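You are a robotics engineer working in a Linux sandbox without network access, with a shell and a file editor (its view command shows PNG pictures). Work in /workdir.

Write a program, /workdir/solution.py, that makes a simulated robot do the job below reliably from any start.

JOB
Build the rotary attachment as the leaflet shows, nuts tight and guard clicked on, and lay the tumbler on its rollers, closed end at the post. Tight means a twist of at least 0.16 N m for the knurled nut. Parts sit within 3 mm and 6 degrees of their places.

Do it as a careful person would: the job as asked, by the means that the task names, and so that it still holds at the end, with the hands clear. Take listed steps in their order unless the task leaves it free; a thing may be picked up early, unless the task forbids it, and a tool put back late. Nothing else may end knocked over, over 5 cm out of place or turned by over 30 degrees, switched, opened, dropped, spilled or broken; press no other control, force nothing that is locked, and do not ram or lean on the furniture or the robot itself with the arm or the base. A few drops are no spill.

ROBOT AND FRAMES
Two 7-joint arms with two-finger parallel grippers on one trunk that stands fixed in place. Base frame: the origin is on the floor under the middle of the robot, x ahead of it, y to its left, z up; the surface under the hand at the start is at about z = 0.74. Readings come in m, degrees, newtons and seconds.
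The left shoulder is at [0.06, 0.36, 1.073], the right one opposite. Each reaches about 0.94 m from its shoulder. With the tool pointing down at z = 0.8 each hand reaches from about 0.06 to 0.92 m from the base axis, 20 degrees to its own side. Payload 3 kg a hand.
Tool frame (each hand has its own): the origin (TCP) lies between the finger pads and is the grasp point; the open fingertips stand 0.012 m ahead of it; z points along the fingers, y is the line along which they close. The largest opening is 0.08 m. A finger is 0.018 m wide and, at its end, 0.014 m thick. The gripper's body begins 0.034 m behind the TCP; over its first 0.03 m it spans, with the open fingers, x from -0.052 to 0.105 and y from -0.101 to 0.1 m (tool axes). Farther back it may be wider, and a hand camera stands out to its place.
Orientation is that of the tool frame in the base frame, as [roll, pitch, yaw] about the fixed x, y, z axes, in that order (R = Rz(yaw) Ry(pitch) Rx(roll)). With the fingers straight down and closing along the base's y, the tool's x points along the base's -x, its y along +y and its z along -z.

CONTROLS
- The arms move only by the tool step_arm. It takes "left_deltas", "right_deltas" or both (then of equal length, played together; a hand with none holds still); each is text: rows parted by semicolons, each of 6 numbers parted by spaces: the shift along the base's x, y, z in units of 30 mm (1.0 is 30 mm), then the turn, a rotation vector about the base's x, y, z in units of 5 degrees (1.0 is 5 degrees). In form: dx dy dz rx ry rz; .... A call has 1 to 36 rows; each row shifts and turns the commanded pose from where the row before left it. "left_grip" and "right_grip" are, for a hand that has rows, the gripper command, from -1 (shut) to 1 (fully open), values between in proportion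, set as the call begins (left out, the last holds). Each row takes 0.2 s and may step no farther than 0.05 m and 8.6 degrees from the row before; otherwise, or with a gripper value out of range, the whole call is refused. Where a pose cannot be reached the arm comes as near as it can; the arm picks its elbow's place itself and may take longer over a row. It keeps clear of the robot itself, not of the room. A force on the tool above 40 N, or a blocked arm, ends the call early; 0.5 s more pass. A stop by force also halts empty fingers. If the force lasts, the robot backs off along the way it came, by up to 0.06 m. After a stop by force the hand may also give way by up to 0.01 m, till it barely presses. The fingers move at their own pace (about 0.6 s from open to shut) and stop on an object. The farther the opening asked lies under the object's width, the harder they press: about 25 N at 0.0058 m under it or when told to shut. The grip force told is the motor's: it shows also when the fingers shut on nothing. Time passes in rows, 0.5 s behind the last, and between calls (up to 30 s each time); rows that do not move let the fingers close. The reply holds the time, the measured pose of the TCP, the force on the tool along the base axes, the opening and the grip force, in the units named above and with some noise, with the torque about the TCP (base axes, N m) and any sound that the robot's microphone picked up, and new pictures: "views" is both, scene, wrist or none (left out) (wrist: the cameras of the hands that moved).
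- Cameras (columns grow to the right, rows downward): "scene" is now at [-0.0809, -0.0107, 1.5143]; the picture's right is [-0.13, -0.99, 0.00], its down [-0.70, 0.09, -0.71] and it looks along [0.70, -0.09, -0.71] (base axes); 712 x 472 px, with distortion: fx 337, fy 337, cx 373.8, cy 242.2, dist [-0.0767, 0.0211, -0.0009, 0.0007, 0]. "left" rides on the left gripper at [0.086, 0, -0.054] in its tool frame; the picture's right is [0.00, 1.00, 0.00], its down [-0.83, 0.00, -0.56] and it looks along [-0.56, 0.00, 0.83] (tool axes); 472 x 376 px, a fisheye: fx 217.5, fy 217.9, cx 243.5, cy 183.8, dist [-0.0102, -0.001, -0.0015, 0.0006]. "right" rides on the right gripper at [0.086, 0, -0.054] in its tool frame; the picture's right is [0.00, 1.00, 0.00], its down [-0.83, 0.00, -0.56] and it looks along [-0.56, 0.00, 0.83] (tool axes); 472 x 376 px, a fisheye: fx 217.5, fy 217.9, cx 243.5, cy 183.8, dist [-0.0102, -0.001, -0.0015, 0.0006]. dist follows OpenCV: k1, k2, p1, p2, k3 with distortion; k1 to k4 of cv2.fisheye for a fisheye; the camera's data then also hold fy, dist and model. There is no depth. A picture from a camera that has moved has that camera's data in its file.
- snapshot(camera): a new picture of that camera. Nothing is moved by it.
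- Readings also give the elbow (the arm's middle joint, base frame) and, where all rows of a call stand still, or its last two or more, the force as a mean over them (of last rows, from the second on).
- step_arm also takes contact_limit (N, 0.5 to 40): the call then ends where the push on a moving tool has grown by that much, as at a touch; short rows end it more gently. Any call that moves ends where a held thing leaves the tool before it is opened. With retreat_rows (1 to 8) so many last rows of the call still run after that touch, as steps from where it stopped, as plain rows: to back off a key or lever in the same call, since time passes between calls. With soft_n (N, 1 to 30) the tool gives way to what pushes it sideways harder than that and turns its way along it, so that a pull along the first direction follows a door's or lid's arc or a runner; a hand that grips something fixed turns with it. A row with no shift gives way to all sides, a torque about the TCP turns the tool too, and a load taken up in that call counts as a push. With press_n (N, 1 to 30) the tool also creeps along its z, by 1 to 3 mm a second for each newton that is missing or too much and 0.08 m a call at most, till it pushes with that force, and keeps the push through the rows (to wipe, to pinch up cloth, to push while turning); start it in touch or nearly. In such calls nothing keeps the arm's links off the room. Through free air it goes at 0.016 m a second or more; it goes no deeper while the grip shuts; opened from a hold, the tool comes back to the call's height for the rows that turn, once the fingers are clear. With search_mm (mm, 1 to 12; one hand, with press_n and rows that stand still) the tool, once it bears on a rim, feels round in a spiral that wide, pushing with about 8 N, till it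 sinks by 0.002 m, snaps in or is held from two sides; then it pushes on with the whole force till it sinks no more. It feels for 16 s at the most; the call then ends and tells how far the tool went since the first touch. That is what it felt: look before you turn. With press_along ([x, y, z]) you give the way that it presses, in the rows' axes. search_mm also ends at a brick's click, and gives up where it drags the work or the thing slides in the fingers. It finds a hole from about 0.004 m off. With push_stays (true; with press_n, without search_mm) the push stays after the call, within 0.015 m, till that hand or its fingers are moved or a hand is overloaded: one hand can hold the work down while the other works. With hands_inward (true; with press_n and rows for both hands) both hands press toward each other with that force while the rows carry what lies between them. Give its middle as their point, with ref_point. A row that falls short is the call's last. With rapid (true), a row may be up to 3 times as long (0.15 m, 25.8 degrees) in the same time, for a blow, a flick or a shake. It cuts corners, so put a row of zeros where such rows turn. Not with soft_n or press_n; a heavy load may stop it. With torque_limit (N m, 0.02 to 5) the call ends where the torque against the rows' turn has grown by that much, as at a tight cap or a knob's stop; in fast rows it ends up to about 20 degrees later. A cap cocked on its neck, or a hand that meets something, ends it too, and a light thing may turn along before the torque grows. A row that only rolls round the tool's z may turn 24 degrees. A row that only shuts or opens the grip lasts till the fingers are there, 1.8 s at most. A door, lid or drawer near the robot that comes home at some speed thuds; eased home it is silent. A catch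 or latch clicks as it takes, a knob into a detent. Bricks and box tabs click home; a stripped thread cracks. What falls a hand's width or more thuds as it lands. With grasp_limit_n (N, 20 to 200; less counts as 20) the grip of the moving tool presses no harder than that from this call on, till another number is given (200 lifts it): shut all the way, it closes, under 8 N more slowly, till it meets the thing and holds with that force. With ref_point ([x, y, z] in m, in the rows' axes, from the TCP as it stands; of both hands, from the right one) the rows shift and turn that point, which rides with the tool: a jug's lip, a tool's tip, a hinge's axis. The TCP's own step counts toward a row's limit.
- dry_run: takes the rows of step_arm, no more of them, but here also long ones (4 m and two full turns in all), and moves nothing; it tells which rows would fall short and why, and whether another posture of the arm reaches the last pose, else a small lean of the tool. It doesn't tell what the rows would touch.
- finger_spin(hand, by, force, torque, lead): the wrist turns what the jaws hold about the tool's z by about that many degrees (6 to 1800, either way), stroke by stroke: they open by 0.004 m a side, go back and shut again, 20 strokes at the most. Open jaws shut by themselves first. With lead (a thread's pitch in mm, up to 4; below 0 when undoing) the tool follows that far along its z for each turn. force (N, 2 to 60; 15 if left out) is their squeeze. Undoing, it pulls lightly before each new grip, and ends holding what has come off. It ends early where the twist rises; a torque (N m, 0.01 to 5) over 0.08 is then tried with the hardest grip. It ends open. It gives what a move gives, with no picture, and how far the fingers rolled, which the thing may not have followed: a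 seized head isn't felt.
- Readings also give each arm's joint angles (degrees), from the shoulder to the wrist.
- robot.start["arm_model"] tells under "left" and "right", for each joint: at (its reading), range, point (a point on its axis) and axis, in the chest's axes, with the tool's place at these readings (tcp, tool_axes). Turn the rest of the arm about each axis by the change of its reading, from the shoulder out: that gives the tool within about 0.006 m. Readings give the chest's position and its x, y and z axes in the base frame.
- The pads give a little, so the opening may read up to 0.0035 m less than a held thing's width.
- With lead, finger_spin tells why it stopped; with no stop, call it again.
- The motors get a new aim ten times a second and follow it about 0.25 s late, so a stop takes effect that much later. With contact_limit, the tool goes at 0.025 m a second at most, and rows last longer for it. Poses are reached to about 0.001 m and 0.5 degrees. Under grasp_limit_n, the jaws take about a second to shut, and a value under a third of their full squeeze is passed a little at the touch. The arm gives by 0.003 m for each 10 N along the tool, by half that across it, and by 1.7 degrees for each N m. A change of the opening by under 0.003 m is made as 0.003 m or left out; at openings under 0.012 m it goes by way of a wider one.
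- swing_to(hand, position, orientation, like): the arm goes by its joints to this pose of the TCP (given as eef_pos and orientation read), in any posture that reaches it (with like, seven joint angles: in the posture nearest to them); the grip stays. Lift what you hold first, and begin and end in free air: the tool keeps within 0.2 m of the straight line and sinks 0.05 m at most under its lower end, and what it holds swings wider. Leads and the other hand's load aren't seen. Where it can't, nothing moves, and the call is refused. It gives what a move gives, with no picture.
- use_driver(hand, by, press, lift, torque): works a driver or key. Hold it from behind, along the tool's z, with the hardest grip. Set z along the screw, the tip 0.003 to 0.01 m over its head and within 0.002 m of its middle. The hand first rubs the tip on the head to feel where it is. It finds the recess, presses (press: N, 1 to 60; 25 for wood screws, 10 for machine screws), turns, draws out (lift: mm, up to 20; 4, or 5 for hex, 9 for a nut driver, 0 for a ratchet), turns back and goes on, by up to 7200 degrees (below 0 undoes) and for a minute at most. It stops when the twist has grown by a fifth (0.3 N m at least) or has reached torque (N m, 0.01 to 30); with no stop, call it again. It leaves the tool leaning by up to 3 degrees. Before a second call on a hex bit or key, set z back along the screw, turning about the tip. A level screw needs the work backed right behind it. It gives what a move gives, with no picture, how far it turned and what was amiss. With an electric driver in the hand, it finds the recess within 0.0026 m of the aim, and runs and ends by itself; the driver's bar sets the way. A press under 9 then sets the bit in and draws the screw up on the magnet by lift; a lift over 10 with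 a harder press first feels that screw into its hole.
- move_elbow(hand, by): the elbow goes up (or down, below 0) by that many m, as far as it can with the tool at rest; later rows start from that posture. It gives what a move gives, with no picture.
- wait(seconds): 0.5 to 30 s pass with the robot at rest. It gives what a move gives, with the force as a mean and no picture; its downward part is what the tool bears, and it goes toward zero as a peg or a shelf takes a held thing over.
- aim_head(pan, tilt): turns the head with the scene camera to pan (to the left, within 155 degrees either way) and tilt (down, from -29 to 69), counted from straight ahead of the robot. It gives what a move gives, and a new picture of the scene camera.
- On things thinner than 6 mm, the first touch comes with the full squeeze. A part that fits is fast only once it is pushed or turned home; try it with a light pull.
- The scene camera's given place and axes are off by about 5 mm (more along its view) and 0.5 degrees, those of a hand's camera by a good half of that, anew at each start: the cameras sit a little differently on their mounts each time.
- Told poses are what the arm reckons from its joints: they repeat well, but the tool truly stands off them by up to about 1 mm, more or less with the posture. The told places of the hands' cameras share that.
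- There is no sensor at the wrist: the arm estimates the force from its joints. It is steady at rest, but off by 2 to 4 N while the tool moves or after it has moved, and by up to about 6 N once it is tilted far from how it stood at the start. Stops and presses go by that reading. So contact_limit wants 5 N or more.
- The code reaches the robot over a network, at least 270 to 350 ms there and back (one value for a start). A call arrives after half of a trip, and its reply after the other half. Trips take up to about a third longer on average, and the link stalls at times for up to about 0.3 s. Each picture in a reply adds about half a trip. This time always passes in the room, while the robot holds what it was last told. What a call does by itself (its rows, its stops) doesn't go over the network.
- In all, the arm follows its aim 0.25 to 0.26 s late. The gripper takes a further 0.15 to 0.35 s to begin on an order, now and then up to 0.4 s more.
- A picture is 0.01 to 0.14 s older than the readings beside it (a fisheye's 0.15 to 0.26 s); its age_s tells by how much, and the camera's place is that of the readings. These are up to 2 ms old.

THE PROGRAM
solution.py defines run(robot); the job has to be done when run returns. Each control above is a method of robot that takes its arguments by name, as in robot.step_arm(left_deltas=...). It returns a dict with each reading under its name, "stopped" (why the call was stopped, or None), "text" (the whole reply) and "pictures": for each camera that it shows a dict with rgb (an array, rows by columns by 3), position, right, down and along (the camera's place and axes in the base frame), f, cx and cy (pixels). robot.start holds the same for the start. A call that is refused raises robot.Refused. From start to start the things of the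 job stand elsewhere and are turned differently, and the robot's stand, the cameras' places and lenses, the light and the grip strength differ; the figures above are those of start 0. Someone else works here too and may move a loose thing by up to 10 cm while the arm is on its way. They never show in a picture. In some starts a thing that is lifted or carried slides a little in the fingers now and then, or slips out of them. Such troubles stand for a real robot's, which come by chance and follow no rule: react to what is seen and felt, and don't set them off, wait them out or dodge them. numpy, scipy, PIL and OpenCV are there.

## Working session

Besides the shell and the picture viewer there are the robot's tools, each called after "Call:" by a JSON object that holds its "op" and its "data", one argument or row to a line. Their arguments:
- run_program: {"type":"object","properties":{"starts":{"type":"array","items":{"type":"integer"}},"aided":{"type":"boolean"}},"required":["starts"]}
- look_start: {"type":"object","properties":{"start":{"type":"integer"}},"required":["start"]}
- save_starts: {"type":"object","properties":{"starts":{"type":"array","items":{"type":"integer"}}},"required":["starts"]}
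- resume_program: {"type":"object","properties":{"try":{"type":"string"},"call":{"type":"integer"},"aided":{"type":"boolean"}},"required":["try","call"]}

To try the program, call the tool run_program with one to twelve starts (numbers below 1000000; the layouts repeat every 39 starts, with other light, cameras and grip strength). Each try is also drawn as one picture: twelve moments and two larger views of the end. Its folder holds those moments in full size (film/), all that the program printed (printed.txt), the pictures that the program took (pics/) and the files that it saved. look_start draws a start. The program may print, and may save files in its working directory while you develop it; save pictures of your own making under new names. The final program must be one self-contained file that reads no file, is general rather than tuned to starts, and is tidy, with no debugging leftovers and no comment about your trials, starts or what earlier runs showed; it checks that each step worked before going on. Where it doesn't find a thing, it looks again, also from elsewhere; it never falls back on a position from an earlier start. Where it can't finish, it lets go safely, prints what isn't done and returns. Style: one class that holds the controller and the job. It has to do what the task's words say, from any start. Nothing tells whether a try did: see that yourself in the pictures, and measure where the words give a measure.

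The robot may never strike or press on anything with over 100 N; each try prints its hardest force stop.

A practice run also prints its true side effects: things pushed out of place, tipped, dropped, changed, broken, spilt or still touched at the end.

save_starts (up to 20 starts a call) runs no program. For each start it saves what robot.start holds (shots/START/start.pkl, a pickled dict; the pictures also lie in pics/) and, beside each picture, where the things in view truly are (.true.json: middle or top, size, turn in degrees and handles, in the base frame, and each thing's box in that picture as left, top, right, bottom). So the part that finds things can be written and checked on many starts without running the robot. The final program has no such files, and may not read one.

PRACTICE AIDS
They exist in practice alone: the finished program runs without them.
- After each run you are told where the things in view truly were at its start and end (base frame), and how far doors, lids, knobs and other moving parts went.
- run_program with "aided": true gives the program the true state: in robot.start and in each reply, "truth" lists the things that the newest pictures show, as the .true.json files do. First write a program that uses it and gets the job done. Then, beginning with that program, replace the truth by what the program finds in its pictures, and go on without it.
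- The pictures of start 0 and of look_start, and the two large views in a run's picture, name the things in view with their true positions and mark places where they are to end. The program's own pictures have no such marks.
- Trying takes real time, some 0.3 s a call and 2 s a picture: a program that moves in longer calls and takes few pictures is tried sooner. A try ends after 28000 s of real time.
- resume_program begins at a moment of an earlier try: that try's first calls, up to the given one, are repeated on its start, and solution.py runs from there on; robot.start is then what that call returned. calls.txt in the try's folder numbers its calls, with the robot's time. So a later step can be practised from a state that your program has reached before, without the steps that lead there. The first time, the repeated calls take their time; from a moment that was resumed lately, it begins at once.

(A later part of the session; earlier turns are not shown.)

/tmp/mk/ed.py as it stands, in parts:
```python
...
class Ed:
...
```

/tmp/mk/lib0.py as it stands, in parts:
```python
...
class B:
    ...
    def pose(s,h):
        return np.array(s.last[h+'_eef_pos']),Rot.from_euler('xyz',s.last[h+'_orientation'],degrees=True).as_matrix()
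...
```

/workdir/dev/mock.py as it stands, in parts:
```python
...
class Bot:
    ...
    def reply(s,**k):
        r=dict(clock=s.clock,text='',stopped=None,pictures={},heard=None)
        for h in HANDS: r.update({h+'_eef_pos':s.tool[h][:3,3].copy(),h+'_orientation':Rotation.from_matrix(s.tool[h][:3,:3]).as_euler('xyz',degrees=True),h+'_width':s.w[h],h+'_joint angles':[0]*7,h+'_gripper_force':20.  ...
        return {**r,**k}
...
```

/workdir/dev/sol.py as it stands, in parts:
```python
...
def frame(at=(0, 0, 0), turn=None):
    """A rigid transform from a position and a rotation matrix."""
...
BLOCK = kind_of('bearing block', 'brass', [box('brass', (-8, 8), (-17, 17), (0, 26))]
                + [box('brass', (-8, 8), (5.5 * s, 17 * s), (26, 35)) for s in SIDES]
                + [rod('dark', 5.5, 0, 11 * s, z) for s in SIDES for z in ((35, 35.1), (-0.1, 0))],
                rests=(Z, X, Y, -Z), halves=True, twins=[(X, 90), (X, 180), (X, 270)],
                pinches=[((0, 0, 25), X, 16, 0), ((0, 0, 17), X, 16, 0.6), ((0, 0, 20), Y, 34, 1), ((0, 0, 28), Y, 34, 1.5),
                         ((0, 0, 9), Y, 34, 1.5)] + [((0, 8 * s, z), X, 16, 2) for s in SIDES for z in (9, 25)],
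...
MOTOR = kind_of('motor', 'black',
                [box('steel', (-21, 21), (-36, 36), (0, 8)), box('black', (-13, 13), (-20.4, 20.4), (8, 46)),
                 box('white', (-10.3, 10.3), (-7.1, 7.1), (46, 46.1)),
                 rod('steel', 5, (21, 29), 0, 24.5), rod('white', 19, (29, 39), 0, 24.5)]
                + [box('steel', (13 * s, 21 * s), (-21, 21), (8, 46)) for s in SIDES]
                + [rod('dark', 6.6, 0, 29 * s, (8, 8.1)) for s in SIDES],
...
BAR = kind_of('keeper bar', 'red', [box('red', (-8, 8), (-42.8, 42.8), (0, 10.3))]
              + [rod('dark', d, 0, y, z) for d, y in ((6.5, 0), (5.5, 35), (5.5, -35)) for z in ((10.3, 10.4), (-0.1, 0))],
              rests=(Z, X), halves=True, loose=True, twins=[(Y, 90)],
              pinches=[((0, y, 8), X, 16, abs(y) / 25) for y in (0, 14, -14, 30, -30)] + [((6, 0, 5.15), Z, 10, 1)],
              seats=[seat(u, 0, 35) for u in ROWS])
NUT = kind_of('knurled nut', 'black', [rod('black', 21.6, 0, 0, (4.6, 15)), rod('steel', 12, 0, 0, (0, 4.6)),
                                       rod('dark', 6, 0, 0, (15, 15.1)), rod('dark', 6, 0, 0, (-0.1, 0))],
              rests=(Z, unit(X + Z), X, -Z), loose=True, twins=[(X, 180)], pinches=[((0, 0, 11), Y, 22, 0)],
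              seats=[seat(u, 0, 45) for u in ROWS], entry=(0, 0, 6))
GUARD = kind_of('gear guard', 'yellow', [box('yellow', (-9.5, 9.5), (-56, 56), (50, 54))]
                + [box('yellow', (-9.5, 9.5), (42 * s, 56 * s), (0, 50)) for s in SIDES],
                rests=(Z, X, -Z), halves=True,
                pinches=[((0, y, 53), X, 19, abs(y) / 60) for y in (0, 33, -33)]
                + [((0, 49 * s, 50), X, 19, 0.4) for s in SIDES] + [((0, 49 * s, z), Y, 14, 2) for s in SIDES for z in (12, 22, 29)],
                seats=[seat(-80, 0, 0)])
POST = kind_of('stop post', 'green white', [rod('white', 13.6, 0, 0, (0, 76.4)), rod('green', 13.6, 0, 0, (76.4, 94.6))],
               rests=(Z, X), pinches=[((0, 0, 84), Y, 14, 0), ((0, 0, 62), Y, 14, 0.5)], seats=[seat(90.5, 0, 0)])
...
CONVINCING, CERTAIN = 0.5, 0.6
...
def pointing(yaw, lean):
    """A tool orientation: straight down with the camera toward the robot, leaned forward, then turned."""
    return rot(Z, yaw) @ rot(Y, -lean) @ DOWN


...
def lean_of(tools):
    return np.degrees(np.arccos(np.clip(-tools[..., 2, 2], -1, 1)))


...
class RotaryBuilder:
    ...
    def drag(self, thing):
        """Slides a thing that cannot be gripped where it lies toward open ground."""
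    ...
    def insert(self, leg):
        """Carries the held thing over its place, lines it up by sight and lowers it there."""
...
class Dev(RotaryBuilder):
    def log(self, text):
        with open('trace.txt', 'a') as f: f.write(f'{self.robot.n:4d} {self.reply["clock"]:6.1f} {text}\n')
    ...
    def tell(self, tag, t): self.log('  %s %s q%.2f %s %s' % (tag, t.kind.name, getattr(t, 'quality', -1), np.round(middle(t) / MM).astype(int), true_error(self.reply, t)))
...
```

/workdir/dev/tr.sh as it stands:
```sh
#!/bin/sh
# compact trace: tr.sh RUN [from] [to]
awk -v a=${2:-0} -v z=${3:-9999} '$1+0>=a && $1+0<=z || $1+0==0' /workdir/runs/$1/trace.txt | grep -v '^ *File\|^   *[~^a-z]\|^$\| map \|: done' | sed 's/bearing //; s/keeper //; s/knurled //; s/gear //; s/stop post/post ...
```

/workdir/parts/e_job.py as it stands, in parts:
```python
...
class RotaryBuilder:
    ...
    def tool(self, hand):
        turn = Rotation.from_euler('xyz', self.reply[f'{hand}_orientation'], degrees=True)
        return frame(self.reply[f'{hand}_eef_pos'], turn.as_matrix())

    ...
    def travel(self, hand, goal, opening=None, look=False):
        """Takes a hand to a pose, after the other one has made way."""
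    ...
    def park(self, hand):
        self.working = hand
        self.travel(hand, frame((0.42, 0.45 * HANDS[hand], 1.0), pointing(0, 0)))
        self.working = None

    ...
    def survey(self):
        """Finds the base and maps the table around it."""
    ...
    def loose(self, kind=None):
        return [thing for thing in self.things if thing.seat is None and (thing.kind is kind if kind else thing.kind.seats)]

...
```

```bash
cd /workdir && cat parts/b_parts.py; grep -n "^def " parts/d_plan.py parts/a_geom.py | cut -d: -f3- | tr '\n' ' '
```

```text
# ------------------------------------------------------------------------------------------- parts

SIDES = (1, -1)
PLATE_TOP = 14
ROWS = (-54.5, 118.5)
LYING = rot(Y, 90)


def kind_of(name, stuffs, shape, rests=(Z,), halves=False, twins=(), pinches=(), seats=(), sign=None, loose=False, entry=(0, 0, 0)):
    """A kind of thing.

    stuffs: the colours it is found by; rests: the own axes that can point up; halves: whether half a
    turn about its z leaves it the same; twins: turns (axis, degrees) after which it looks nearly the
    same; pinches: (point in mm, closing axis, width in mm, cost); seats: its places in the plate's
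    frame; sign: the shape to scan for, if not the whole; loose: whether it often lies askew; entry:
    where it is lowered to, from its seat, in mm.
    """
    is_round = all(solid.round for solid in shape)
    points = skin(shape, 4 * MM)
    bulk = max(shape, key=lambda solid: solid.half.prod()).stuff
    body = skin([solid for solid in shape if solid.stuff == bulk], 8 * MM)
    core = (body.min(0) + body.max(0)) / 2
    turns = range(0, 360, 15) if is_round else (0, 180) if halves else (0,)
    return Record(name=name, stuffs=stuffs.split(), shape=shape, rests=rests, round=is_round, pinches=pinches,
                  turns=np.array([frame(turn=rot(Z, a)) for a in turns]), twins=[turned(np.eye(4), rot(*twin), core) for twin in twins],
                  seats=seats, sign=sign or shape, loose=loose, entry=np.array(entry) * MM, skin=points, core=core,
                  middle=(points.min(0) + points.max(0)) / 2, radius=np.linalg.norm(np.ptp(points, axis=0)) / 2)


def thing_of(kind, pose):
    """A thing that is not built in yet. It is sure if it cannot have been taken for a look-alike pose."""
    return Record(kind=kind, pose=pose, seat=None, quality=0, sure=False)


def seat(u, v, height, turn=None):
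    return frame(np.array([u, v, PLATE_TOP + height]) * MM, turn)


def pins(diameter, us, vs, top):
    return [rod('steel', diameter, u, v, (13, top)) for u in us for v in vs]


BASE = kind_of('base', 'blue', [box('blue', (-140, 140), (-60, 60), (3, 13.3))]
               + pins(4.5, [-113.5], (29, -29), 27) + pins(4, [-80], (50, -50), 24) + pins(5.5, [90.5], [0], 36)
               + pins(4.5, ROWS, (35, -35), 58) + pins(4, ROWS, (13, -13), 25) + pins(5.5, ROWS, [0], 73),
               sign=[box('blue', (-140, 140), (-60, 60), (3, 13.3))])
TRAY = kind_of('tray', 'white', [box('white', (-45, 45), (-127, 127), (0, 5))]
               + [box('white', (23 * s, 33 * s), (43.5, 123.5), (5, 13)) for s in SIDES]
               + [rod('steel', 4, 0, y, (5, top)) for y, top in ((3.5, 12), (-51.5, 12), (-101.5, 22))],
               sign=[box('white', (-45, 45), (-127, 127), (0, 5))])
LEAFLET = kind_of('leaflet', 'white', [moved(box('white', (0, 1), (-211, 211), (0, 297)), frame(2 * MM * Z, rot(Y, 30)))],
                  sign=[box('white', (0, 16), (-211, 211), (0, 4))])
CRADLE = kind_of('cradle', 'white', [box('white', (-50, 68), (-29, 29), (0, 4))]
                 + [box('white', x, (-29, 29), (4, 10)) for x in ((-42, -30), (48, 60))]
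                 + [box('white', x, (13.5 * s, 20 * s), (10, 25)) for x in ((-42, -30), (48, 60)) for s in SIDES])
BLOCK = kind_of('bearing block', 'brass', [box('brass', (-8, 8), (-17, 17), (0, 26))]
                + [box('brass', (-8, 8), (5.5 * s, 17 * s), (26, 35)) for s in SIDES]
                + [rod('dark', 5.5, 0, 11 * s, z) for s in SIDES for z in ((35, 35.1), (-0.1, 0))],
                rests=(Z, X, Y, -Z), halves=True, twins=[(X, 90), (X, 180), (X, 270)],
                pinches=[((0, 0, 25), X, 16, 0), ((0, 0, 17), X, 16, 0.6), ((0, 0, 20), Y, 34, 1), ((0, 0, 28), Y, 34, 1.5),
                         ((0, 0, 9), Y, 34, 1.5)] + [((0, 8 * s, z), X, 16, 2) for s in SIDES for z in (9, 25)],
                seats=[seat(u, v, 0) for u in ROWS for v in (24, -24)])
MOTOR = kind_of('motor', 'black',
                [box('steel', (-21, 21), (-36, 36), (0, 8)), box('black', (-13, 13), (-20.4, 20.4), (8, 46)),
                 box('white', (-10.3, 10.3), (-7.1, 7.1), (46, 46.1)),
                 rod('steel', 5, (21, 29), 0, 24.5), rod('white', 19, (29, 39), 0, 24.5)]
                + [box('steel', (13 * s, 21 * s), (-21, 21), (8, 46)) for s in SIDES]
                + [rod('dark', 6.6, 0, 29 * s, (8, 8.1)) for s in SIDES],
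                rests=(Z, X, -Z, unit([0, 0.93, -0.367]), unit([0, -0.93, -0.367]), -X), twins=[(Z, 180)],
                pinches=[((0, 0, 32), Y, 41, 0), ((0, 0, 43), X, 42, 1), ((0, 0, 4), X, 42, 3)]
                + [((10 * s, 0, 34), Y, 41, 2) for s in SIDES]
                + [((0, y * s, z), X, 42, 3) for y, z in ((16, 40), (20, 30), (20, 18), (24, 5)) for s in SIDES],
                seats=[seat(-113.5, 0, 0)])
ROLLER = kind_of('roller', 'black', [rod('black', 26, 0, 0, (-65.5, 84)), rod('white', 30.5, 0, 0, (-107.5, -97.5)),
                                     rod('steel', 8, 0, 0, (-97.5, -65.5)), rod('steel', 8, 0, 0, (84, 108.5))],
                 rests=(X,), loose=True, twins=[(X, 180)],
                 pinches=[((0, 0, 8 + d), Y, 26, abs(d) / 40) for d in (0, -20, 20, -55, 60)],
                 seats=[seat(23.5, v, 30, LYING) for v in (24, -24)])
BAR = kind_of('keeper bar', 'red', [box('red', (-8, 8), (-42.8, 42.8), (0, 10.3))]
              + [rod('dark', d, 0, y, z) for d, y in ((6.5, 0), (5.5, 35), (5.5, -35)) for z in ((10.3, 10.4), (-0.1, 0))],
              rests=(Z, X), halves=True, loose=True, twins=[(Y, 90)],
              pinches=[((0, y, 8), X, 16, abs(y) / 25) for y in (0, 14, -14, 30, -30)] + [((6, 0, 5.15), Z, 10, 1)],
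              seats=[seat(u, 0, 35) for u in ROWS])
NUT = kind_of('knurled nut', 'black', [rod('black', 21.6, 0, 0, (4.6, 15)), rod('steel', 12, 0, 0, (0, 4.6)),
                                       rod('dark', 6, 0, 0, (15, 15.1)), rod('dark', 6, 0, 0, (-0.1, 0))],
              rests=(Z, unit(X + Z), X, -Z), loose=True, twins=[(X, 180)], pinches=[((0, 0, 11), Y, 22, 0)],
              seats=[seat(u, 0, 45) for u in ROWS], entry=(0, 0, 6))
GUARD = kind_of('gear guard', 'yellow', [box('yellow', (-9.5, 9.5), (-56, 56), (50, 54))]
                + [box('yellow', (-9.5, 9.5), (42 * s, 56 * s), (0, 50)) for s in SIDES],
                rests=(Z, X, -Z), halves=True,
                pinches=[((0, y, 53), X, 19, abs(y) / 60) for y in (0, 33, -33)]
                + [((0, 49 * s, 50), X, 19, 0.4) for s in SIDES] + [((0, 49 * s, z), Y, 14, 2) for s in SIDES for z in (12, 22, 29)],
                seats=[seat(-80, 0, 0)])
POST = kind_of('stop post', 'green white', [rod('white', 13.6, 0, 0, (0, 76.4)), rod('green', 13.6, 0, 0, (76.4, 94.6))],
               rests=(Z, X), pinches=[((0, 0, 84), Y, 14, 0), ((0, 0, 62), Y, 14, 0.5)], seats=[seat(90.5, 0, 0)])
TUMBLER = kind_of('tumbler', 'black mirror', [rod('mirror', 56.4, 0, 0, (0, 112)), rod('black', 53.2, 0, 0, (112, 112.1))],
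                  rests=(Z, X), twins=[(X, 180)], pinches=[((0, 0, z), Y, 56, (z - 56) / 40) for z in (56, 75, 85, 92, 99)],
                  seats=[seat(82.5, 0, 63.2, LYING.T)], entry=(-7, 0, 0))
ORDER = (BLOCK, MOTOR, ROLLER, BAR, NUT, GUARD, POST, TUMBLER)

HAND_BODY = [box('hand', (-21, 21), (-103, 103), (-100, -34)), box('hand', (20, 105), (-13, 13), (-85, -40)),
             box('hand', (-52, -20), (-25, 25), (-85, -38)), rod('hand', 96, 0, 0, (-260, -100))]


def fingers(opening, grow=0):
    """Both fingers in the tool frame at an opening (m), thickened by some millimetres."""
    inner = opening / MM / 2
    pieces = ((9, 0, 14.5, -6, 12), (9.5, 4, 21, -14, -5), (10.5, 3, 28, -34, -14))
    return [box('hand', (-w - grow, w + grow), (s * (inner + near), s * (inner + far + grow)), (back - grow, tip + grow))
            for w, near, far, back, tip in pieces for s in SIDES]


def resting(kind, up, yaw, at):
    """The pose of a thing that stands over a point with the given own axis up."""
    turn = rot(Z, yaw) @ swing(up, Z)
    centre = turn @ kind.middle
    return frame(np.asarray(at) - [centre[0], centre[1], (kind.skin @ turn[2]).min()], turn)


def middle(thing):
    return carry(thing.pose, thing.kind.middle)


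def mismatch(kind, a, b):
    """The distance (m) and the angle (degrees) between two poses of a thing, symmetry allowed for."""
    distance = np.linalg.norm(carry(a, kind.middle) - carry(b, kind.middle))
    if kind.round:
        return distance, angle(a[:3, 2], b[:3, 2])
    return distance, math.degrees(min(np.linalg.norm(rotvec((a @ turn)[:3, :3] @ b[:3, :3].T)) for turn in kind.turns))


def overlap(a, b):
    """Whether two things would be in the same place."""
    inside = gap(b.kind.shape, carry(inverse(b.pose) @ a.pose, a.kind.skin)).min() < -4 * MM
    return inside or (a.kind is b.kind and np.linalg.norm(middle(a) - middle(b)) < 0.012)


def pointing(yaw, lean): def posture(hand, tools): def blend(hand, a, b, pace=0.045): def upward(tool): def way_out(tool, opening, kind, pose): def arch(needs): def lifted(pose, height): def widened(heights, radius): def relief_of(things, strangers=None): def cleared(strangers, thing): def terrain(things, strangers): def tight(ground, slack=1): def levelled(kind, pose): def settled(kind, pose, heights, eye): def locate(thing, views, others, spans, askew=True): def under(layer, points): def headroom(heights, points): def spread_over(poses, points): def hand_points(opening_mm): def lowest(tools, opening): def touching(points, leans): def lean_of(tools): def crowding(tools, opening, ground): def rate(hand, tools, opening, ground): def grasps_of(kind): def rough_grips(hand, thing, ground, count=10): def squared(kind, grip, width): def alike(kind, pose): def eased(kind, pose, tools, opening): def stances(kind, pose, grips, opening, slack, ease): def holds(hand, kind, poses, grips, widths, spare, ground, known=0, ease=False, tries=None): def hold(hand, kind, pose, grip, opening, ground): def free_spots(kind, up, ground, allowed, dislike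, count=14): def distance_from(point): def grasp_costs(hand, kind, poses, spare, ground, known=0, **options): def turning_cost(kind, pose): def stopovers(kind, ups, finals, ground, allowed, dislike, hops=1, most=np.inf): def cheapest(plans): def dearer(plan, by): def in_the_way(plan, height): def floor_votes(views, things, points): def coarse_grid(): def full_size(layer): def table_outlines(views, home): def carve(views, things, desk, table_top): def frame(at=(0, 0, 0), turn=None): def rot(axis, degrees): def rotvec(turn): def swing(start, end): def angle(a, b): def unit(v): def inverse(T): def carry(T, points): def shifted(T, shift): def turned(T, turn, pivot): def box(stuff, x, y, z): def rod(stuff, diameter, x, y, z): def moved(solid, T): def gather(placed): def cast(solids, origin, rays): def from_above(shape, pose, xs, ys): def gap(shape, points): def skin(shape, pitch): def creases(shape, eye, pitch): 
```

```bash
cd /workdir && cat > /tmp/e1.py <<'EOF'
import sys; sys.path.insert(0,'dev')
from ed import Ed
with Ed('parts/e_job.py') as R:
    R("        if best.quality < 0.8 * CONVINCING:\n", "        if best.quality < (0.5 if thing.kind is POST else 0.8) * CONVINCING:\n")
EOF
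python /tmp/e1.py
cat > dev/x_dragtest.py <<'EOF'
_drag = Dev.tow
def _tow(self, t):
    w = _drag(self, t); self.log('tow %s %s' % (t.kind.name, (w.hand, np.round(w.shift * 1e3), round(float(lean_of(w.tool)))) if np.isfinite(w.cost) else None)); return w
Dev.tow = _tow
def ENTRY(b):
    b.survey()
    y = b.base.pose[1, 3]
    k = int(b.robot.start['pictures']['left']['cx'] * 1000) % 3
    b.log('mode %d' % k)
    for kind in [(BAR, BLOCK), (GUARD, BAR), (MOTOR, NUT)][k]:
        t = b.loose(kind)[0]
        b.tell('before', t)
        try: b.drag(t)
        except RuntimeError as e: b.log('ERR %s' % e)
        b.log('aim-tool %s' % np.round((b.aims[b.working] - b.tool(b.working))[:3, 3] * 1e3, 1))
    b.park(b.working); b.park('left')
    R = Rotation.from_euler('xyz', (-180, 52, 165), degrees=True).as_matrix()
    for goal in (frame((.612, .285, .921), R), frame((.7, .2, .95), pointing(0, 0)), frame((.8, .1, .92), pointing(0, 20))):
        try: b.travel('left', goal)
        except RuntimeError as e: b.log('ERR %s' % e)
        b.log('joints %s' % b.reply['left_joint angles'])
EOF
./build.sh go "$(cat dev/x_dragtest.py)"; cat dev/ed.py
```

```text
# tiny edit helper:  with Ed('parts/x.py') as R: R(old,new)
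class Ed:
    def __init__(s,p): s.p='/workdir/'+p; s.t=open(s.p).read()
    def __enter__(s): return s
    def __call__(s,a,b,n=1):
        assert s.t.count(a)==n,(s.t.count(a),a); s.t=s.t.replace(a,b)
    def between(s,a,z,b):
        i=s.t.index(a); j=s.t.index(z,i+1) if z else len(s.t); s.t=s.t[:i]+b+s.t[j:]
    def __exit__(s,e,*_):
        if e is None: open(s.p,'w').write(s.t)
```

Call:
{"op": "run_program", "data": {
  "starts": [160,161,162,169],
  "aided": true
}}

```text
start 160: the program ran to its end; ended at 167 s after 44 calls; force stops 0; side effects: none; picture: runs/024_start160/film.png
truly, at the start (base frame, m): rotary base middle [0.788, 0.111, 0.776], turned -97.0 degrees; bearing block middle [0.605, 0.348, 0.757], turned 14.0 degrees; bearing block middle [0.654, 0.298, 0.757], turned -163.0 degrees; bearing block middle [0.581, 0.076, 0.757], turned 68.0 degrees; bearing block middle [0.596, 0.263, 0.757], turned 126.0 degrees; stepper motor middle [0.903, 0.406, 0.763], turned -15.0 degrees; drive roller middle [0.732, -0.201, 0.763], turned -90.0 degrees; drive roller middle [0.732, -0.259, 0.763], turned -90.0 degrees; keeper bar middle [0.644, 0.198, 0.758], turned -76.0 degrees; keeper bar middle [0.645, 0.15, 0.758], turned -90.0 degrees; stop post middle [0.645, -0.01, 0.793], turned 0.0 degrees; steel tumbler middle [0.731, -0.088, 0.796], turned 1.0 degrees; knurled nut middle [0.672, 0.094, 0.752], turned 160.0 degrees; knurled nut middle [0.629, 0.041, 0.752], turned -1.0 degrees; gear guard middle [0.659, -0.108, 0.767], turned -166.0 degrees; swab tube middle [0.635, -0.42, 0.786], turned -90.0 degrees
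truly, at the end (base frame, m): rotary base middle [0.788, 0.111, 0.776], turned -97.0 degrees; bearing block middle [0.605, 0.348, 0.757], turned 14.0 degrees; bearing block middle [0.654, 0.298, 0.757], turned -163.0 degrees; bearing block middle [0.581, 0.076, 0.757], turned 68.0 degrees; bearing block middle [0.596, 0.263, 0.757], turned 126.0 degrees; stepper motor middle [0.803, 0.322, 0.763], turned -11.0 degrees; drive roller middle [0.732, -0.201, 0.763], turned -90.0 degrees; drive roller middle [0.732, -0.259, 0.763], turned -90.0 degrees; keeper bar middle [0.644, 0.198, 0.758], turned -76.0 degrees; keeper bar middle [0.645, 0.15, 0.758], turned -90.0 degrees; stop post middle [0.645, -0.01, 0.793], turned 0.0 degrees; steel tumbler middle [0.731, -0.088, 0.796], turned 1.0 degrees; knurled nut middle [0.672, 0.094, 0.752], turned 160.0 degrees; knurled nut middle [0.616, 0.049, 0.752], turned -1.0 degrees; gear guard middle [0.659, -0.108, 0.767], turned -166.0 degrees; leaflet middle [0.984, 0.021, 0.873], turned -92.0 degrees
end 44 calls 167.3 s; cpu 20

start 161: the program ran to its end; ended at 171 s after 50 calls; force stops 1, the hardest at 40 N; side effects: none; picture: runs/024_start161/film.png
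truly, at the start (base frame, m): rotary base middle [0.746, 0.151, 0.776], turned -91.0 degrees; bearing block middle [0.666, 0.353, 0.757], turned 98.0 degrees; bearing block middle [0.593, 0.402, 0.757], turned -50.0 degrees; bearing block middle [0.659, 0.439, 0.757], turned 174.0 degrees; bearing block middle [0.575, 0.334, 0.757], turned -56.0 degrees; stepper motor middle [0.771, 0.393, 0.763], turned 7.0 degrees; drive roller middle [0.682, -0.151, 0.763], turned -90.0 degrees; drive roller middle [0.682, -0.209, 0.763], turned -90.0 degrees; keeper bar middle [0.592, 0.236, 0.758], turned -89.0 degrees; keeper bar middle [0.595, 0.2, 0.758], turned -90.0 degrees; stop post middle [0.595, 0.04, 0.793], turned 0.0 degrees; steel tumbler middle [0.777, -0.054, 0.796], turned 174.0 degrees; knurled nut middle [0.589, 0.12, 0.752], turned 95.0 degrees; knurled nut middle [0.531, 0.103, 0.747], turned 36.0 degrees; gear guard middle [0.657, -0.056, 0.767], turned -61.0 degrees; gripper finger middle [0.595, 0.51, 0.764], turned 8.0 degrees
truly, at the end (base frame, m): rotary base middle [0.746, 0.151, 0.776], turned -91.0 degrees; bearing block middle [0.666, 0.353, 0.757], turned 98.0 degrees; bearing block middle [0.593, 0.402, 0.757], turned -50.0 degrees; bearing block middle [0.659, 0.439, 0.757], turned 174.0 degrees; bearing block middle [0.575, 0.334, 0.757], turned -56.0 degrees; stepper motor middle [0.75, 0.384, 0.763], turned 6.0 degrees; drive roller middle [0.682, -0.151, 0.763], turned -90.0 degrees; drive roller middle [0.682, -0.209, 0.763], turned -90.0 degrees; keeper bar middle [0.592, 0.236, 0.758], turned -89.0 degrees; keeper bar middle [0.595, 0.2, 0.758], turned -90.0 degrees; stop post middle [0.595, 0.04, 0.793], turned 0.0 degrees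; steel tumbler middle [0.777, -0.054, 0.796], turned 174.0 degrees; knurled nut middle [0.589, 0.12, 0.752], turned 95.0 degrees; knurled nut middle [0.534, 0.109, 0.747], turned 37.0 degrees; gear guard middle [0.657, -0.056, 0.767], turned -61.0 degrees; leaflet middle [0.934, 0.023, 0.873], turned -91.0 degrees
end 50 calls 170.7 s; cpu 21

start 162: the program ran to its end; ended at 181 s after 50 calls; force stops 0; side effects: none; picture: runs/024_start162/film.png
truly, at the start (base frame, m): rotary base middle [0.801, 0.154, 0.776], turned -85.0 degrees; bearing block middle [0.691, 0.451, 0.757], turned 58.0 degrees; bearing block middle [0.669, 0.307, 0.757], turned 118.0 degrees; bearing block middle [0.798, 0.39, 0.757], turned -40.0 degrees; bearing block middle [0.738, 0.411, 0.757], turned -179.0 degrees; stepper motor middle [0.946, 0.365, 0.763], turned -72.0 degrees; drive roller middle [0.732, -0.151, 0.763], turned -90.0 degrees; drive roller middle [0.732, -0.209, 0.763], turned -90.0 degrees; keeper bar middle [0.645, 0.25, 0.758], turned -90.0 degrees; keeper bar middle [0.646, 0.202, 0.758], turned -88.0 degrees; stop post middle [0.645, 0.04, 0.793], turned 0.0 degrees; steel tumbler middle [0.762, -0.068, 0.796], turned -36.0 degrees; knurled nut middle [0.696, 0.074, 0.75], turned 123.0 degrees; knurled nut middle [0.631, 0.095, 0.752], turned -6.0 degrees; gear guard middle [0.635, -0.061, 0.767], turned 143.0 degrees; inspection torch middle [0.715, -0.37, 0.787], turned -90.0 degrees
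truly, at the end (base frame, m): rotary base middle [0.801, 0.154, 0.776], turned -85.0 degrees; bearing block middle [0.691, 0.451, 0.757], turned 58.0 degrees; bearing block middle [0.669, 0.307, 0.757], turned 118.0 degrees; bearing block middle [0.798, 0.39, 0.757], turned -40.0 degrees; bearing block middle [0.738, 0.411, 0.757], turned -179.0 degrees; stepper motor middle [0.816, 0.319, 0.763], turned -72.0 degrees; drive roller middle [0.732, -0.151, 0.763], turned -90.0 degrees; drive roller middle [0.732, -0.209, 0.763], turned -90.0 degrees; keeper bar middle [0.645, 0.25, 0.758], turned -90.0 degrees; keeper bar middle [0.646, 0.202, 0.758], turned -88.0 degrees; stop post middle [0.645, 0.04, 0.793], turned 0.0 degrees; steel tumbler middle [0.762, -0.068, 0.796], turned -36.0 degrees; knurled nut middle [0.696, 0.074, 0.75], turned 123.0 degrees; knurled nut middle [0.614, 0.103, 0.752], turned -5.0 degrees; gear guard middle [0.635, -0.061, 0.767], turned 143.0 degrees; leaflet middle [0.989, 0.095, 0.873], turned -90.0 degrees
end 50 calls 180.6 s; cpu 21

start 169: the program ran to its end; ended at 163 s after 45 calls; force stops 1, the hardest at 40 N; side effects: none; picture: runs/024_start169/film.png
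truly, at the start (base frame, m): rotary base middle [0.731, 0.082, 0.776], turned -95.0 degrees; bearing block middle [0.655, 0.313, 0.757], turned 147.0 degrees; bearing block middle [0.814, 0.295, 0.757], turned -179.0 degrees; bearing block middle [0.636, 0.257, 0.757], turned 79.0 degrees; bearing block middle [0.653, 0.371, 0.757], turned -115.0 degrees; stepper motor middle [0.873, 0.378, 0.763], turned 87.0 degrees; drive roller middle [0.682, -0.201, 0.763], turned -90.0 degrees; drive roller middle [0.682, -0.259, 0.763], turned -90.0 degrees; keeper bar middle [0.595, 0.199, 0.758], turned -93.0 degrees; keeper bar middle [0.595, 0.15, 0.758], turned -90.0 degrees; stop post middle [0.595, -0.01, 0.793], turned 0.0 degrees; steel tumbler middle [0.792, -0.118, 0.796], turned 179.0 degrees; knurled nut middle [0.554, 0.025, 0.752], turned 44.0 degrees; knurled nut middle [0.589, 0.113, 0.752], turned 167.0 degrees; gear guard middle [0.575, -0.104, 0.767], turned -142.0 degrees; gripper finger middle [0.595, 0.46, 0.764], turned 8.0 degrees
truly, at the end (base frame, m): rotary base middle [0.731, 0.082, 0.776], turned -95.0 degrees; bearing block middle [0.655, 0.313, 0.757], turned 147.0 degrees; bearing block middle [0.814, 0.295, 0.757], turned -179.0 degrees; bearing block middle [0.636, 0.257, 0.757], turned 79.0 degrees; bearing block middle [0.653, 0.371, 0.757], turned -115.0 degrees; stepper motor middle [0.828, 0.362, 0.763], turned 87.0 degrees; drive roller middle [0.682, -0.201, 0.763], turned -90.0 degrees; drive roller middle [0.682, -0.259, 0.763], turned -90.0 degrees; keeper bar middle [0.595, 0.199, 0.758], turned -93.0 degrees; keeper bar middle [0.595, 0.15, 0.758], turned -90.0 degrees; stop post middle [0.595, -0.01, 0.793], turned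 0.0 degrees; steel tumbler middle [0.792, -0.118, 0.796], turned 179.0 degrees; knurled nut middle [0.554, 0.031, 0.752], turned 44.0 degrees; knurled nut middle [0.589, 0.113, 0.752], turned 167.0 degrees; gear guard middle [0.575, -0.104, 0.767], turned -142.0 degrees; leaflet middle [0.936, 0.032, 0.873], turned -90.0 degrees
end 45 calls 162.3 s; cpu 22
```

```bash
cd /workdir; for s in 160 161 162 169; do echo "== $s"; sh dev/tr.sh 024_start$s; done; cd dev; python lg.py 024_start161 18 50 | cut -c1-230
```

```text
== 160
 9 34.3 mode 2
 9 34.3 before motor q0.70 [903 407 763] err [0.2 1.1 0.1] yaw -14.4/-15.0 t 0.0/0
 11 54.4 see2(True moved 2.0 0) motor q0.74 [902 406 763] err [-1.2 -0.2 0. ] yaw -14.0/-15.0 t 0.0/0
 11 54.4 tow motor ('left', array([-107., -90., 0.]), 15)
 19 89.5 see2(True moved 9.2 3) motor q0.76 [802 322 763] err [-0.7 0.4 0. ] yaw -11.0/-11.0 t 0.0/0
 19 89.5 aim-tool [0.7 0.3 0. ]
 19 89.5 before nut q0.76 [628 40 753] err [-0.8 -0.6 0.7] yaw 0.0/-1.0 t 0.0/0
 21 99.6 see2(True moved 1.0 0) nut q0.79 [628 41 753] err [-0.6 0.3 0.7] yaw -0.0/-1.0 t 0.0/0
 21 99.6 tow nut ('right', array([-23., 9., 0.]), 0)
 33 141.8 see2(True moved 8.2 5) nut q0.79 [615 49 753] err [-0.8 -0.1 1. ] yaw -0.2/-1.0 t 4.6/0
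 33 141.8 aim-tool [0.3 -0.3 -0.1]
 40 157.5 joints [27.8, 11.7, -18.4, 131.4, 156.6, 16.0, -157.7]
 43 165.4 joints [20.4, 26.6, -7.3, 100.1, 4.1, 53.5, 11.5]
 44 167.3 joints [27.6, 43.6, -9.5, 82.9, -1.5, 35.4, 23.0]
== 161
 9 34.7 mode 2
 9 34.7 before motor q0.68 [771 395 763] err [-0.2 1.5 0. ] yaw 6.5/7.0 t 0.0/0
 11 56.2 see2(True moved 1.0 0) motor q0.68 [770 394 763] err [-1. 1. 0.] yaw 6.4/7.0 t 0.0/0
 11 56.2 tow motor ('left', array([-23., -9., 0.]), 0)
 19 83.3 see2(True moved 1.6 1) motor q0.65 [749 384 763] err [-0.8 0.5 0. ] yaw 5.4/6.0 t 0.0/0
 19 83.3 aim-tool [0.4 -0.2 0.5]
 19 83.3 before nut q0.79 [530 103 748] err [-1.2 -0.2 0.6] yaw -0.0/36.0 t 0.0/0
 21 93.1 see2(True moved 0.9 0) nut q0.74 [530 104 748] err [-0.8 0.6 0.6] yaw -0.1/36.0 t 0.0/0
 21 93.1 tow nut ('right', array([4., 25., 0.]), 0)
 33 129.8 see2(True moved 4.0 0) nut q0.79 [533 109 748] err [-0.7 0.5 0.6] yaw 0.2/37.0 t 0.0/0
 33 129.8 aim-tool [0.5 0. 0.2]
 40 146.1 joints [-148.5, -12.1, 158.1, 131.5, 155.8, 16.2, -156.0]
 46 160.0 joints [-137.6, -30.6, 147.2, 99.6, 19.5, 55.6, 1.9]
 50 170.7 joints [13.1, 43.7, 9.0, 82.1, -21.0, 37.6, 33.7]
== 162
 11 37.4 mode 2
 11 37.4 before motor q0.73 [947 366 763] err [1.2 0.8 0.1] yaw -72.1/-72.0 t 0.0/0
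 13 56.4 see2(True moved 2.1 1) motor q0.74 [945 366 763] err [-0.9 0.9 0. ] yaw -71.5/-72.0 t 0.0/0
 13 56.4 tow motor ('left', array([-132., -48., 0.]), 30)
 21 85.6 see2(True moved 1.3 1) motor q0.71 [816 319 763] err [-0.1 -0.2 -0. ] yaw -72.6/-72.0 t 0.0/0
 21 85.6 aim-tool [0.5 0.6 0.4]
 21 85.6 before nut q0.76 [630 94 753] err [-0.7 -0.7 0.6] yaw -0.1/-6.0 t 0.0/0
 23 95.9 see2(True moved 1.1 0) nut q0.79 [631 95 753] err [0.1 0.1 0.7] yaw -0.1/-6.0 t 0.0/0
 23 95.9 tow nut ('right', array([-23., 9., 0.]), 0)
 33 135.8 see2(True moved 4.3 0) nut q0.81 [614 103 753] err [-0. 0.1 0.7] yaw -0.2/-5.0 t 0.0/0
 33 135.8 aim-tool [0.2 -0. 0.1]
 38 149.6 joints [-142.5, -12.4, 152.3, 132.0, 154.9, 17.0, -154.2]
 44 165.6 joints [-150.1, -27.5, 161.9, 100.1, 10.3, 54.1, 7.7]
 50 180.6 joints [-140.4, -46.1, 155.1, 82.9, 16.3, 36.0, 12.8]
== 169
 9 32.9 mode 2
 9 32.9 before motor q0.73 [875 379 763] err [1.9 0.7 0.1] yaw 86.5/87.0 t 0.0/0
 11 53.9 see2(True moved 2.2 0) motor q0.59 [873 377 763] err [0.1 -0.7 0. ] yaw 86.6/87.0 t 0.0/0
 11 53.9 tow motor ('left', array([-47., -17., 0.]), 15)
 19 80.5 see2(True moved 1.4 0) motor q0.71 [828 362 763] err [-0. -0.4 0. ] yaw 86.7/87.0 t 0.0/0
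 19 80.5 aim-tool [0.4 0.5 0.5]
 19 80.5 before nut q0.80 [554 24 753] err [-0.1 -1.4 0.7] yaw -0.1/44.0 t 0.0/0
 21 90.4 see2(True moved 0.9 0) nut q0.78 [554 25 753] err [-0.1 -0.5 0.7] yaw -0.2/44.0 t 0.0/0
 21 90.4 tow nut ('right', array([-4., 25., 0.]), 0)
 35 136.2 see2(True moved 2.5 0) nut q0.84 [554 30 753] err [-0.5 -0.7 0.7] yaw -0.2/44.0 t 0.0/0
 35 136.2 aim-tool [0.1 0.6 -0.1]
 40 149.7 joints [-119.2, -17.0, 130.0, 133.2, 148.9, 19.9, -141.8]
 44 160.2 joints [1.9, 27.3, 13.8, 99.8, -7.7, 54.0, 18.5]
 45 162.3 joints [14.4, 43.6, 7.4, 82.2, -19.5, 37.2, 32.7]
18 78.2 l look_around>look_at>travel 4 [-12.6   8.1   8.6   0.    0.1 -14.9] {'left_grip': 1.0, 'views': 'wrist'} -> [737.4 396.2 857.1] F [0.0, -1.4, 0.9] w80.0  
19 83.3 l look_around>look_at>travel 20 [  0.1 -20.8   0.5  -0.   -0.   90. ] {'left_grip': 1.0, 'views': 'wrist'} -> [737.2 375.5 857.6] F [0.8, -0.4, 1.9] w80.0  
20 88.3 l look_around>look_at>travel 18 [-218.2 -262.1  -15.3    0.    -0.   -90. ] {'left_grip': 1.0, 'views': 'wrist'} -> [518.9 113.  842.6] F [-0.3, 1.9, 2.4] w80.0  
21 93.1 l look_around>look_at>travel 18 [  0.1 -20.7   0.    0.1  -0.   89.9] {'left_grip': 1.0, 'views': 'wrist'} -> [519.5  93.3 842.1] F [0.4, 0.8, 0.8] w80.0  
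22 97.6 l travel>park>travel 14 [-99.4 357.3 157.4   0.   -0.1 -44.9] {} -> [419.2 450.1 999.5] F [0.5, -1.0, 1.2] w80.0  
23 99.0 r park>travel>raise_elbow 1 [0 0 0 0 0 0] {'hand': 'left', 'by': 0.3} -> [ 420.2 -450.1  999.7] F [-0.6, -0.3, 2.1] w80.0  
24 100.1 l travel>park>travel 1 [ 0.2 -0.   0.1  0.   0.  -0.1] {} -> [419.5 449.8 999.7] F [-1.3, -1.2, 2.1] w80.0  
25 105.4 r drag>travel 22 [ 110.2  553.6 -202.8   -0.    -0.    90. ] {'right_grip': -1.0} -> [530.6 104.  796.7] F [-0.6, -2.2, 3.6] w0.0  
26 106.5 r drag>grip 1 [0. 0. 0. 0. 0. 0.] {'right_grip': -1.0} -> [530.4 103.8 796.6] F [-0.3, -1.9, 3.3] w0.0  
27 110.1 r drag>move 15 [ -0.1  -0.1 -37.9  -0.   -0.   -0. ] {'contact_limit': 6} -> [530.6 104.6 767.3] F [-0.4, -0.5, 2.8] w0.0 stopped in row 13 (right hand): the force on the tool changed by as mu 
28 112.5 r drag 9 [ 4.3 24.6  0.   0.   0.   0. ] {'press_n': 7, 'press_along': [0, 0, -1], 'soft_n': 14} -> [532.8 113.4 767.2] F [-1.6, -2.5, 5.5] w0.0 stopped in row 8 (right hand): the force on the tool passed its limit  
29 113.9 r drag>let_go>grip 1 [0. 0. 0. 0. 0. 0.] {'right_grip': -0.84} -> [532.8 113.4 767.2] F [-0.2, -1.4, 1.8] w6.0  
30 116.0 r drag>let_go 6 [ 0.1  0.  55.   0.   0.   0. ] {'views': 'wrist'} -> [532.5 112.6 822.4] F [-0.1, -0.8, 0.4] w6.0  
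31 121.3 r travel>park>travel 21 [-112.8 -563.2  177.7   -0.    -0.2  -90. ] {} -> [ 419.6 -449.8 1000. ] F [0.6, 1.0, 1.3] w6.0  
32 125.0 l look_around>look_at>travel 14 [ 102.5 -326.2 -157.2    0.     0.   -45.1] {'left_grip': 1.0, 'views': 'wrist'} -> [521.7 123.6 842. ] F [-0.8, 0.0, 0.7] w80.0  
33 129.8 l look_around>look_at>travel 18 [  0.2 -20.7   0.2   0.    0.1  90. ] {'left_grip': 1.0, 'views': 'wrist'} -> [521.8 103.  842.4] F [1.0, 0.9, 0.9] w80.0  
34 133.8 l park>travel 14 [-102.3  347.   157.4    0.     0.1  -45.1] {} -> [ 419.8  450.5 1000.4] F [-1.2, -0.5, 1.5] w80.0  
35 135.2 r park>travel>raise_elbow 1 [0 0 0 0 0 0] {'hand': 'left', 'by': 0.3} -> [ 420.  -450.   999.6] F [-0.3, -1.5, 1.6] w6.0  
36 136.4 l park>travel 1 [ 0.1 -0.1 -0.1  0.   0.   0. ] {} -> [ 420.   450.2 1000.3] F [-0.7, -0.3, 1.0] w80.0  
37 137.5 l park>travel 1 [ 0.  -0.1 -0.1  0.   0.  -0. ] {} -> [ 420.   450.2 1000.3] F [-0.6, -0.3, 1.1] w80.0  
38 142.4 l travel 10 [ 192.  -165.   -79.1   -7.3  -51.9  -13. ] {} -> [612.3 285.  920.3] F [-1.6, -4.0, -0.8] w80.0  
39 144.9 r travel>raise_elbow 1 [0 0 0 0 0 0] {'hand': 'left', 'by': 0.3} -> [ 420.  -449.8  999.7] F [0.2, -1.0, 1.2] w6.0  
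40 146.1 l travel 1 [-0.1  0.   0.2  0.  -0.  -0. ] {} -> [612.1 285.2 920.2] F [-1.6, -4.7, -1.4] w80.0  
41 149.7 l travel>untwist 10 [-22.  -25.1 109.2   7.3  51.8  13. ] {} -> [ 589.2  260.5 1030.1] F [0.0, -0.5, 0.1] w80.0  
42 150.9 r travel>untwist>raise_elbow 1 [0 0 0 0 0 0] {'hand': 'left', 'by': 0.3} -> [ 420.  -450.   999.7] F [-0.8, -0.6, 1.3] w6.0  
43 155.7 r travel>untwist 1 [0 0 0 0 0 0] {'hand': 'left', 'position': [0.59, 0.26, 1.03], 'orientation': [180, 0, 180], 'like': [5, 3, 5, 123, 0, 54, 11]} -> [ 420.  -450.   999.7] F [0.4, -1.0, 0.2] w6.0  
44 157.6 l travel 5 [110.5 -60.  -79.8   0.1  -0.1  -0.2] {} -> [699.9 199.1 949.2] F [-2.2, 0.8, 1.2] w80.0  
45 158.9 r travel>raise_elbow 1 [0 0 0 0 0 0] {'hand': 'left', 'by': 0.3} -> [ 420.1 -449.9  999.7] F [-0.9, -1.7, -0.9] w6.0  
46 160.0 l travel 1 [ 0.   0.2  0.2  0.  -0.   0.1] {} -> [700.3 200.3 949.8] F [-1.5, -0.4, 0.4] w80.0  
47 161.9 l travel>untwist 5 [-110.1   59.9   80.     0.     0.     0.1] {} -> [ 590.5  259.8 1029.6] F [0.1, 1.5, 0.6] w80.0  
48 163.1 r travel>untwist>raise_elbow 1 [0 0 0 0 0 0] {'hand': 'left', 'by': 0.3} -> [ 419.8 -450.   999.7] F [-0.4, -1.6, -0.3] w6.0  
49 167.8 r travel>untwist 1 [0 0 0 0 0 0] {'hand': 'left', 'position': [0.59, 0.26, 1.03], 'orientation': [180, 0, 180], 'like': [5, 3, 5, 123, 0, 54, 11]} -> [ 419.9 -449.9  999.7] F [0.6, -1.2, 0.3] w6.0  
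50 170.7 l travel 10 [ 209.6 -160.  -110.1   -0.   -19.9    0.1] {} -> [799.7  99.4 920.1] F [-0.8, -1.3, 0.4] w80.0  
```

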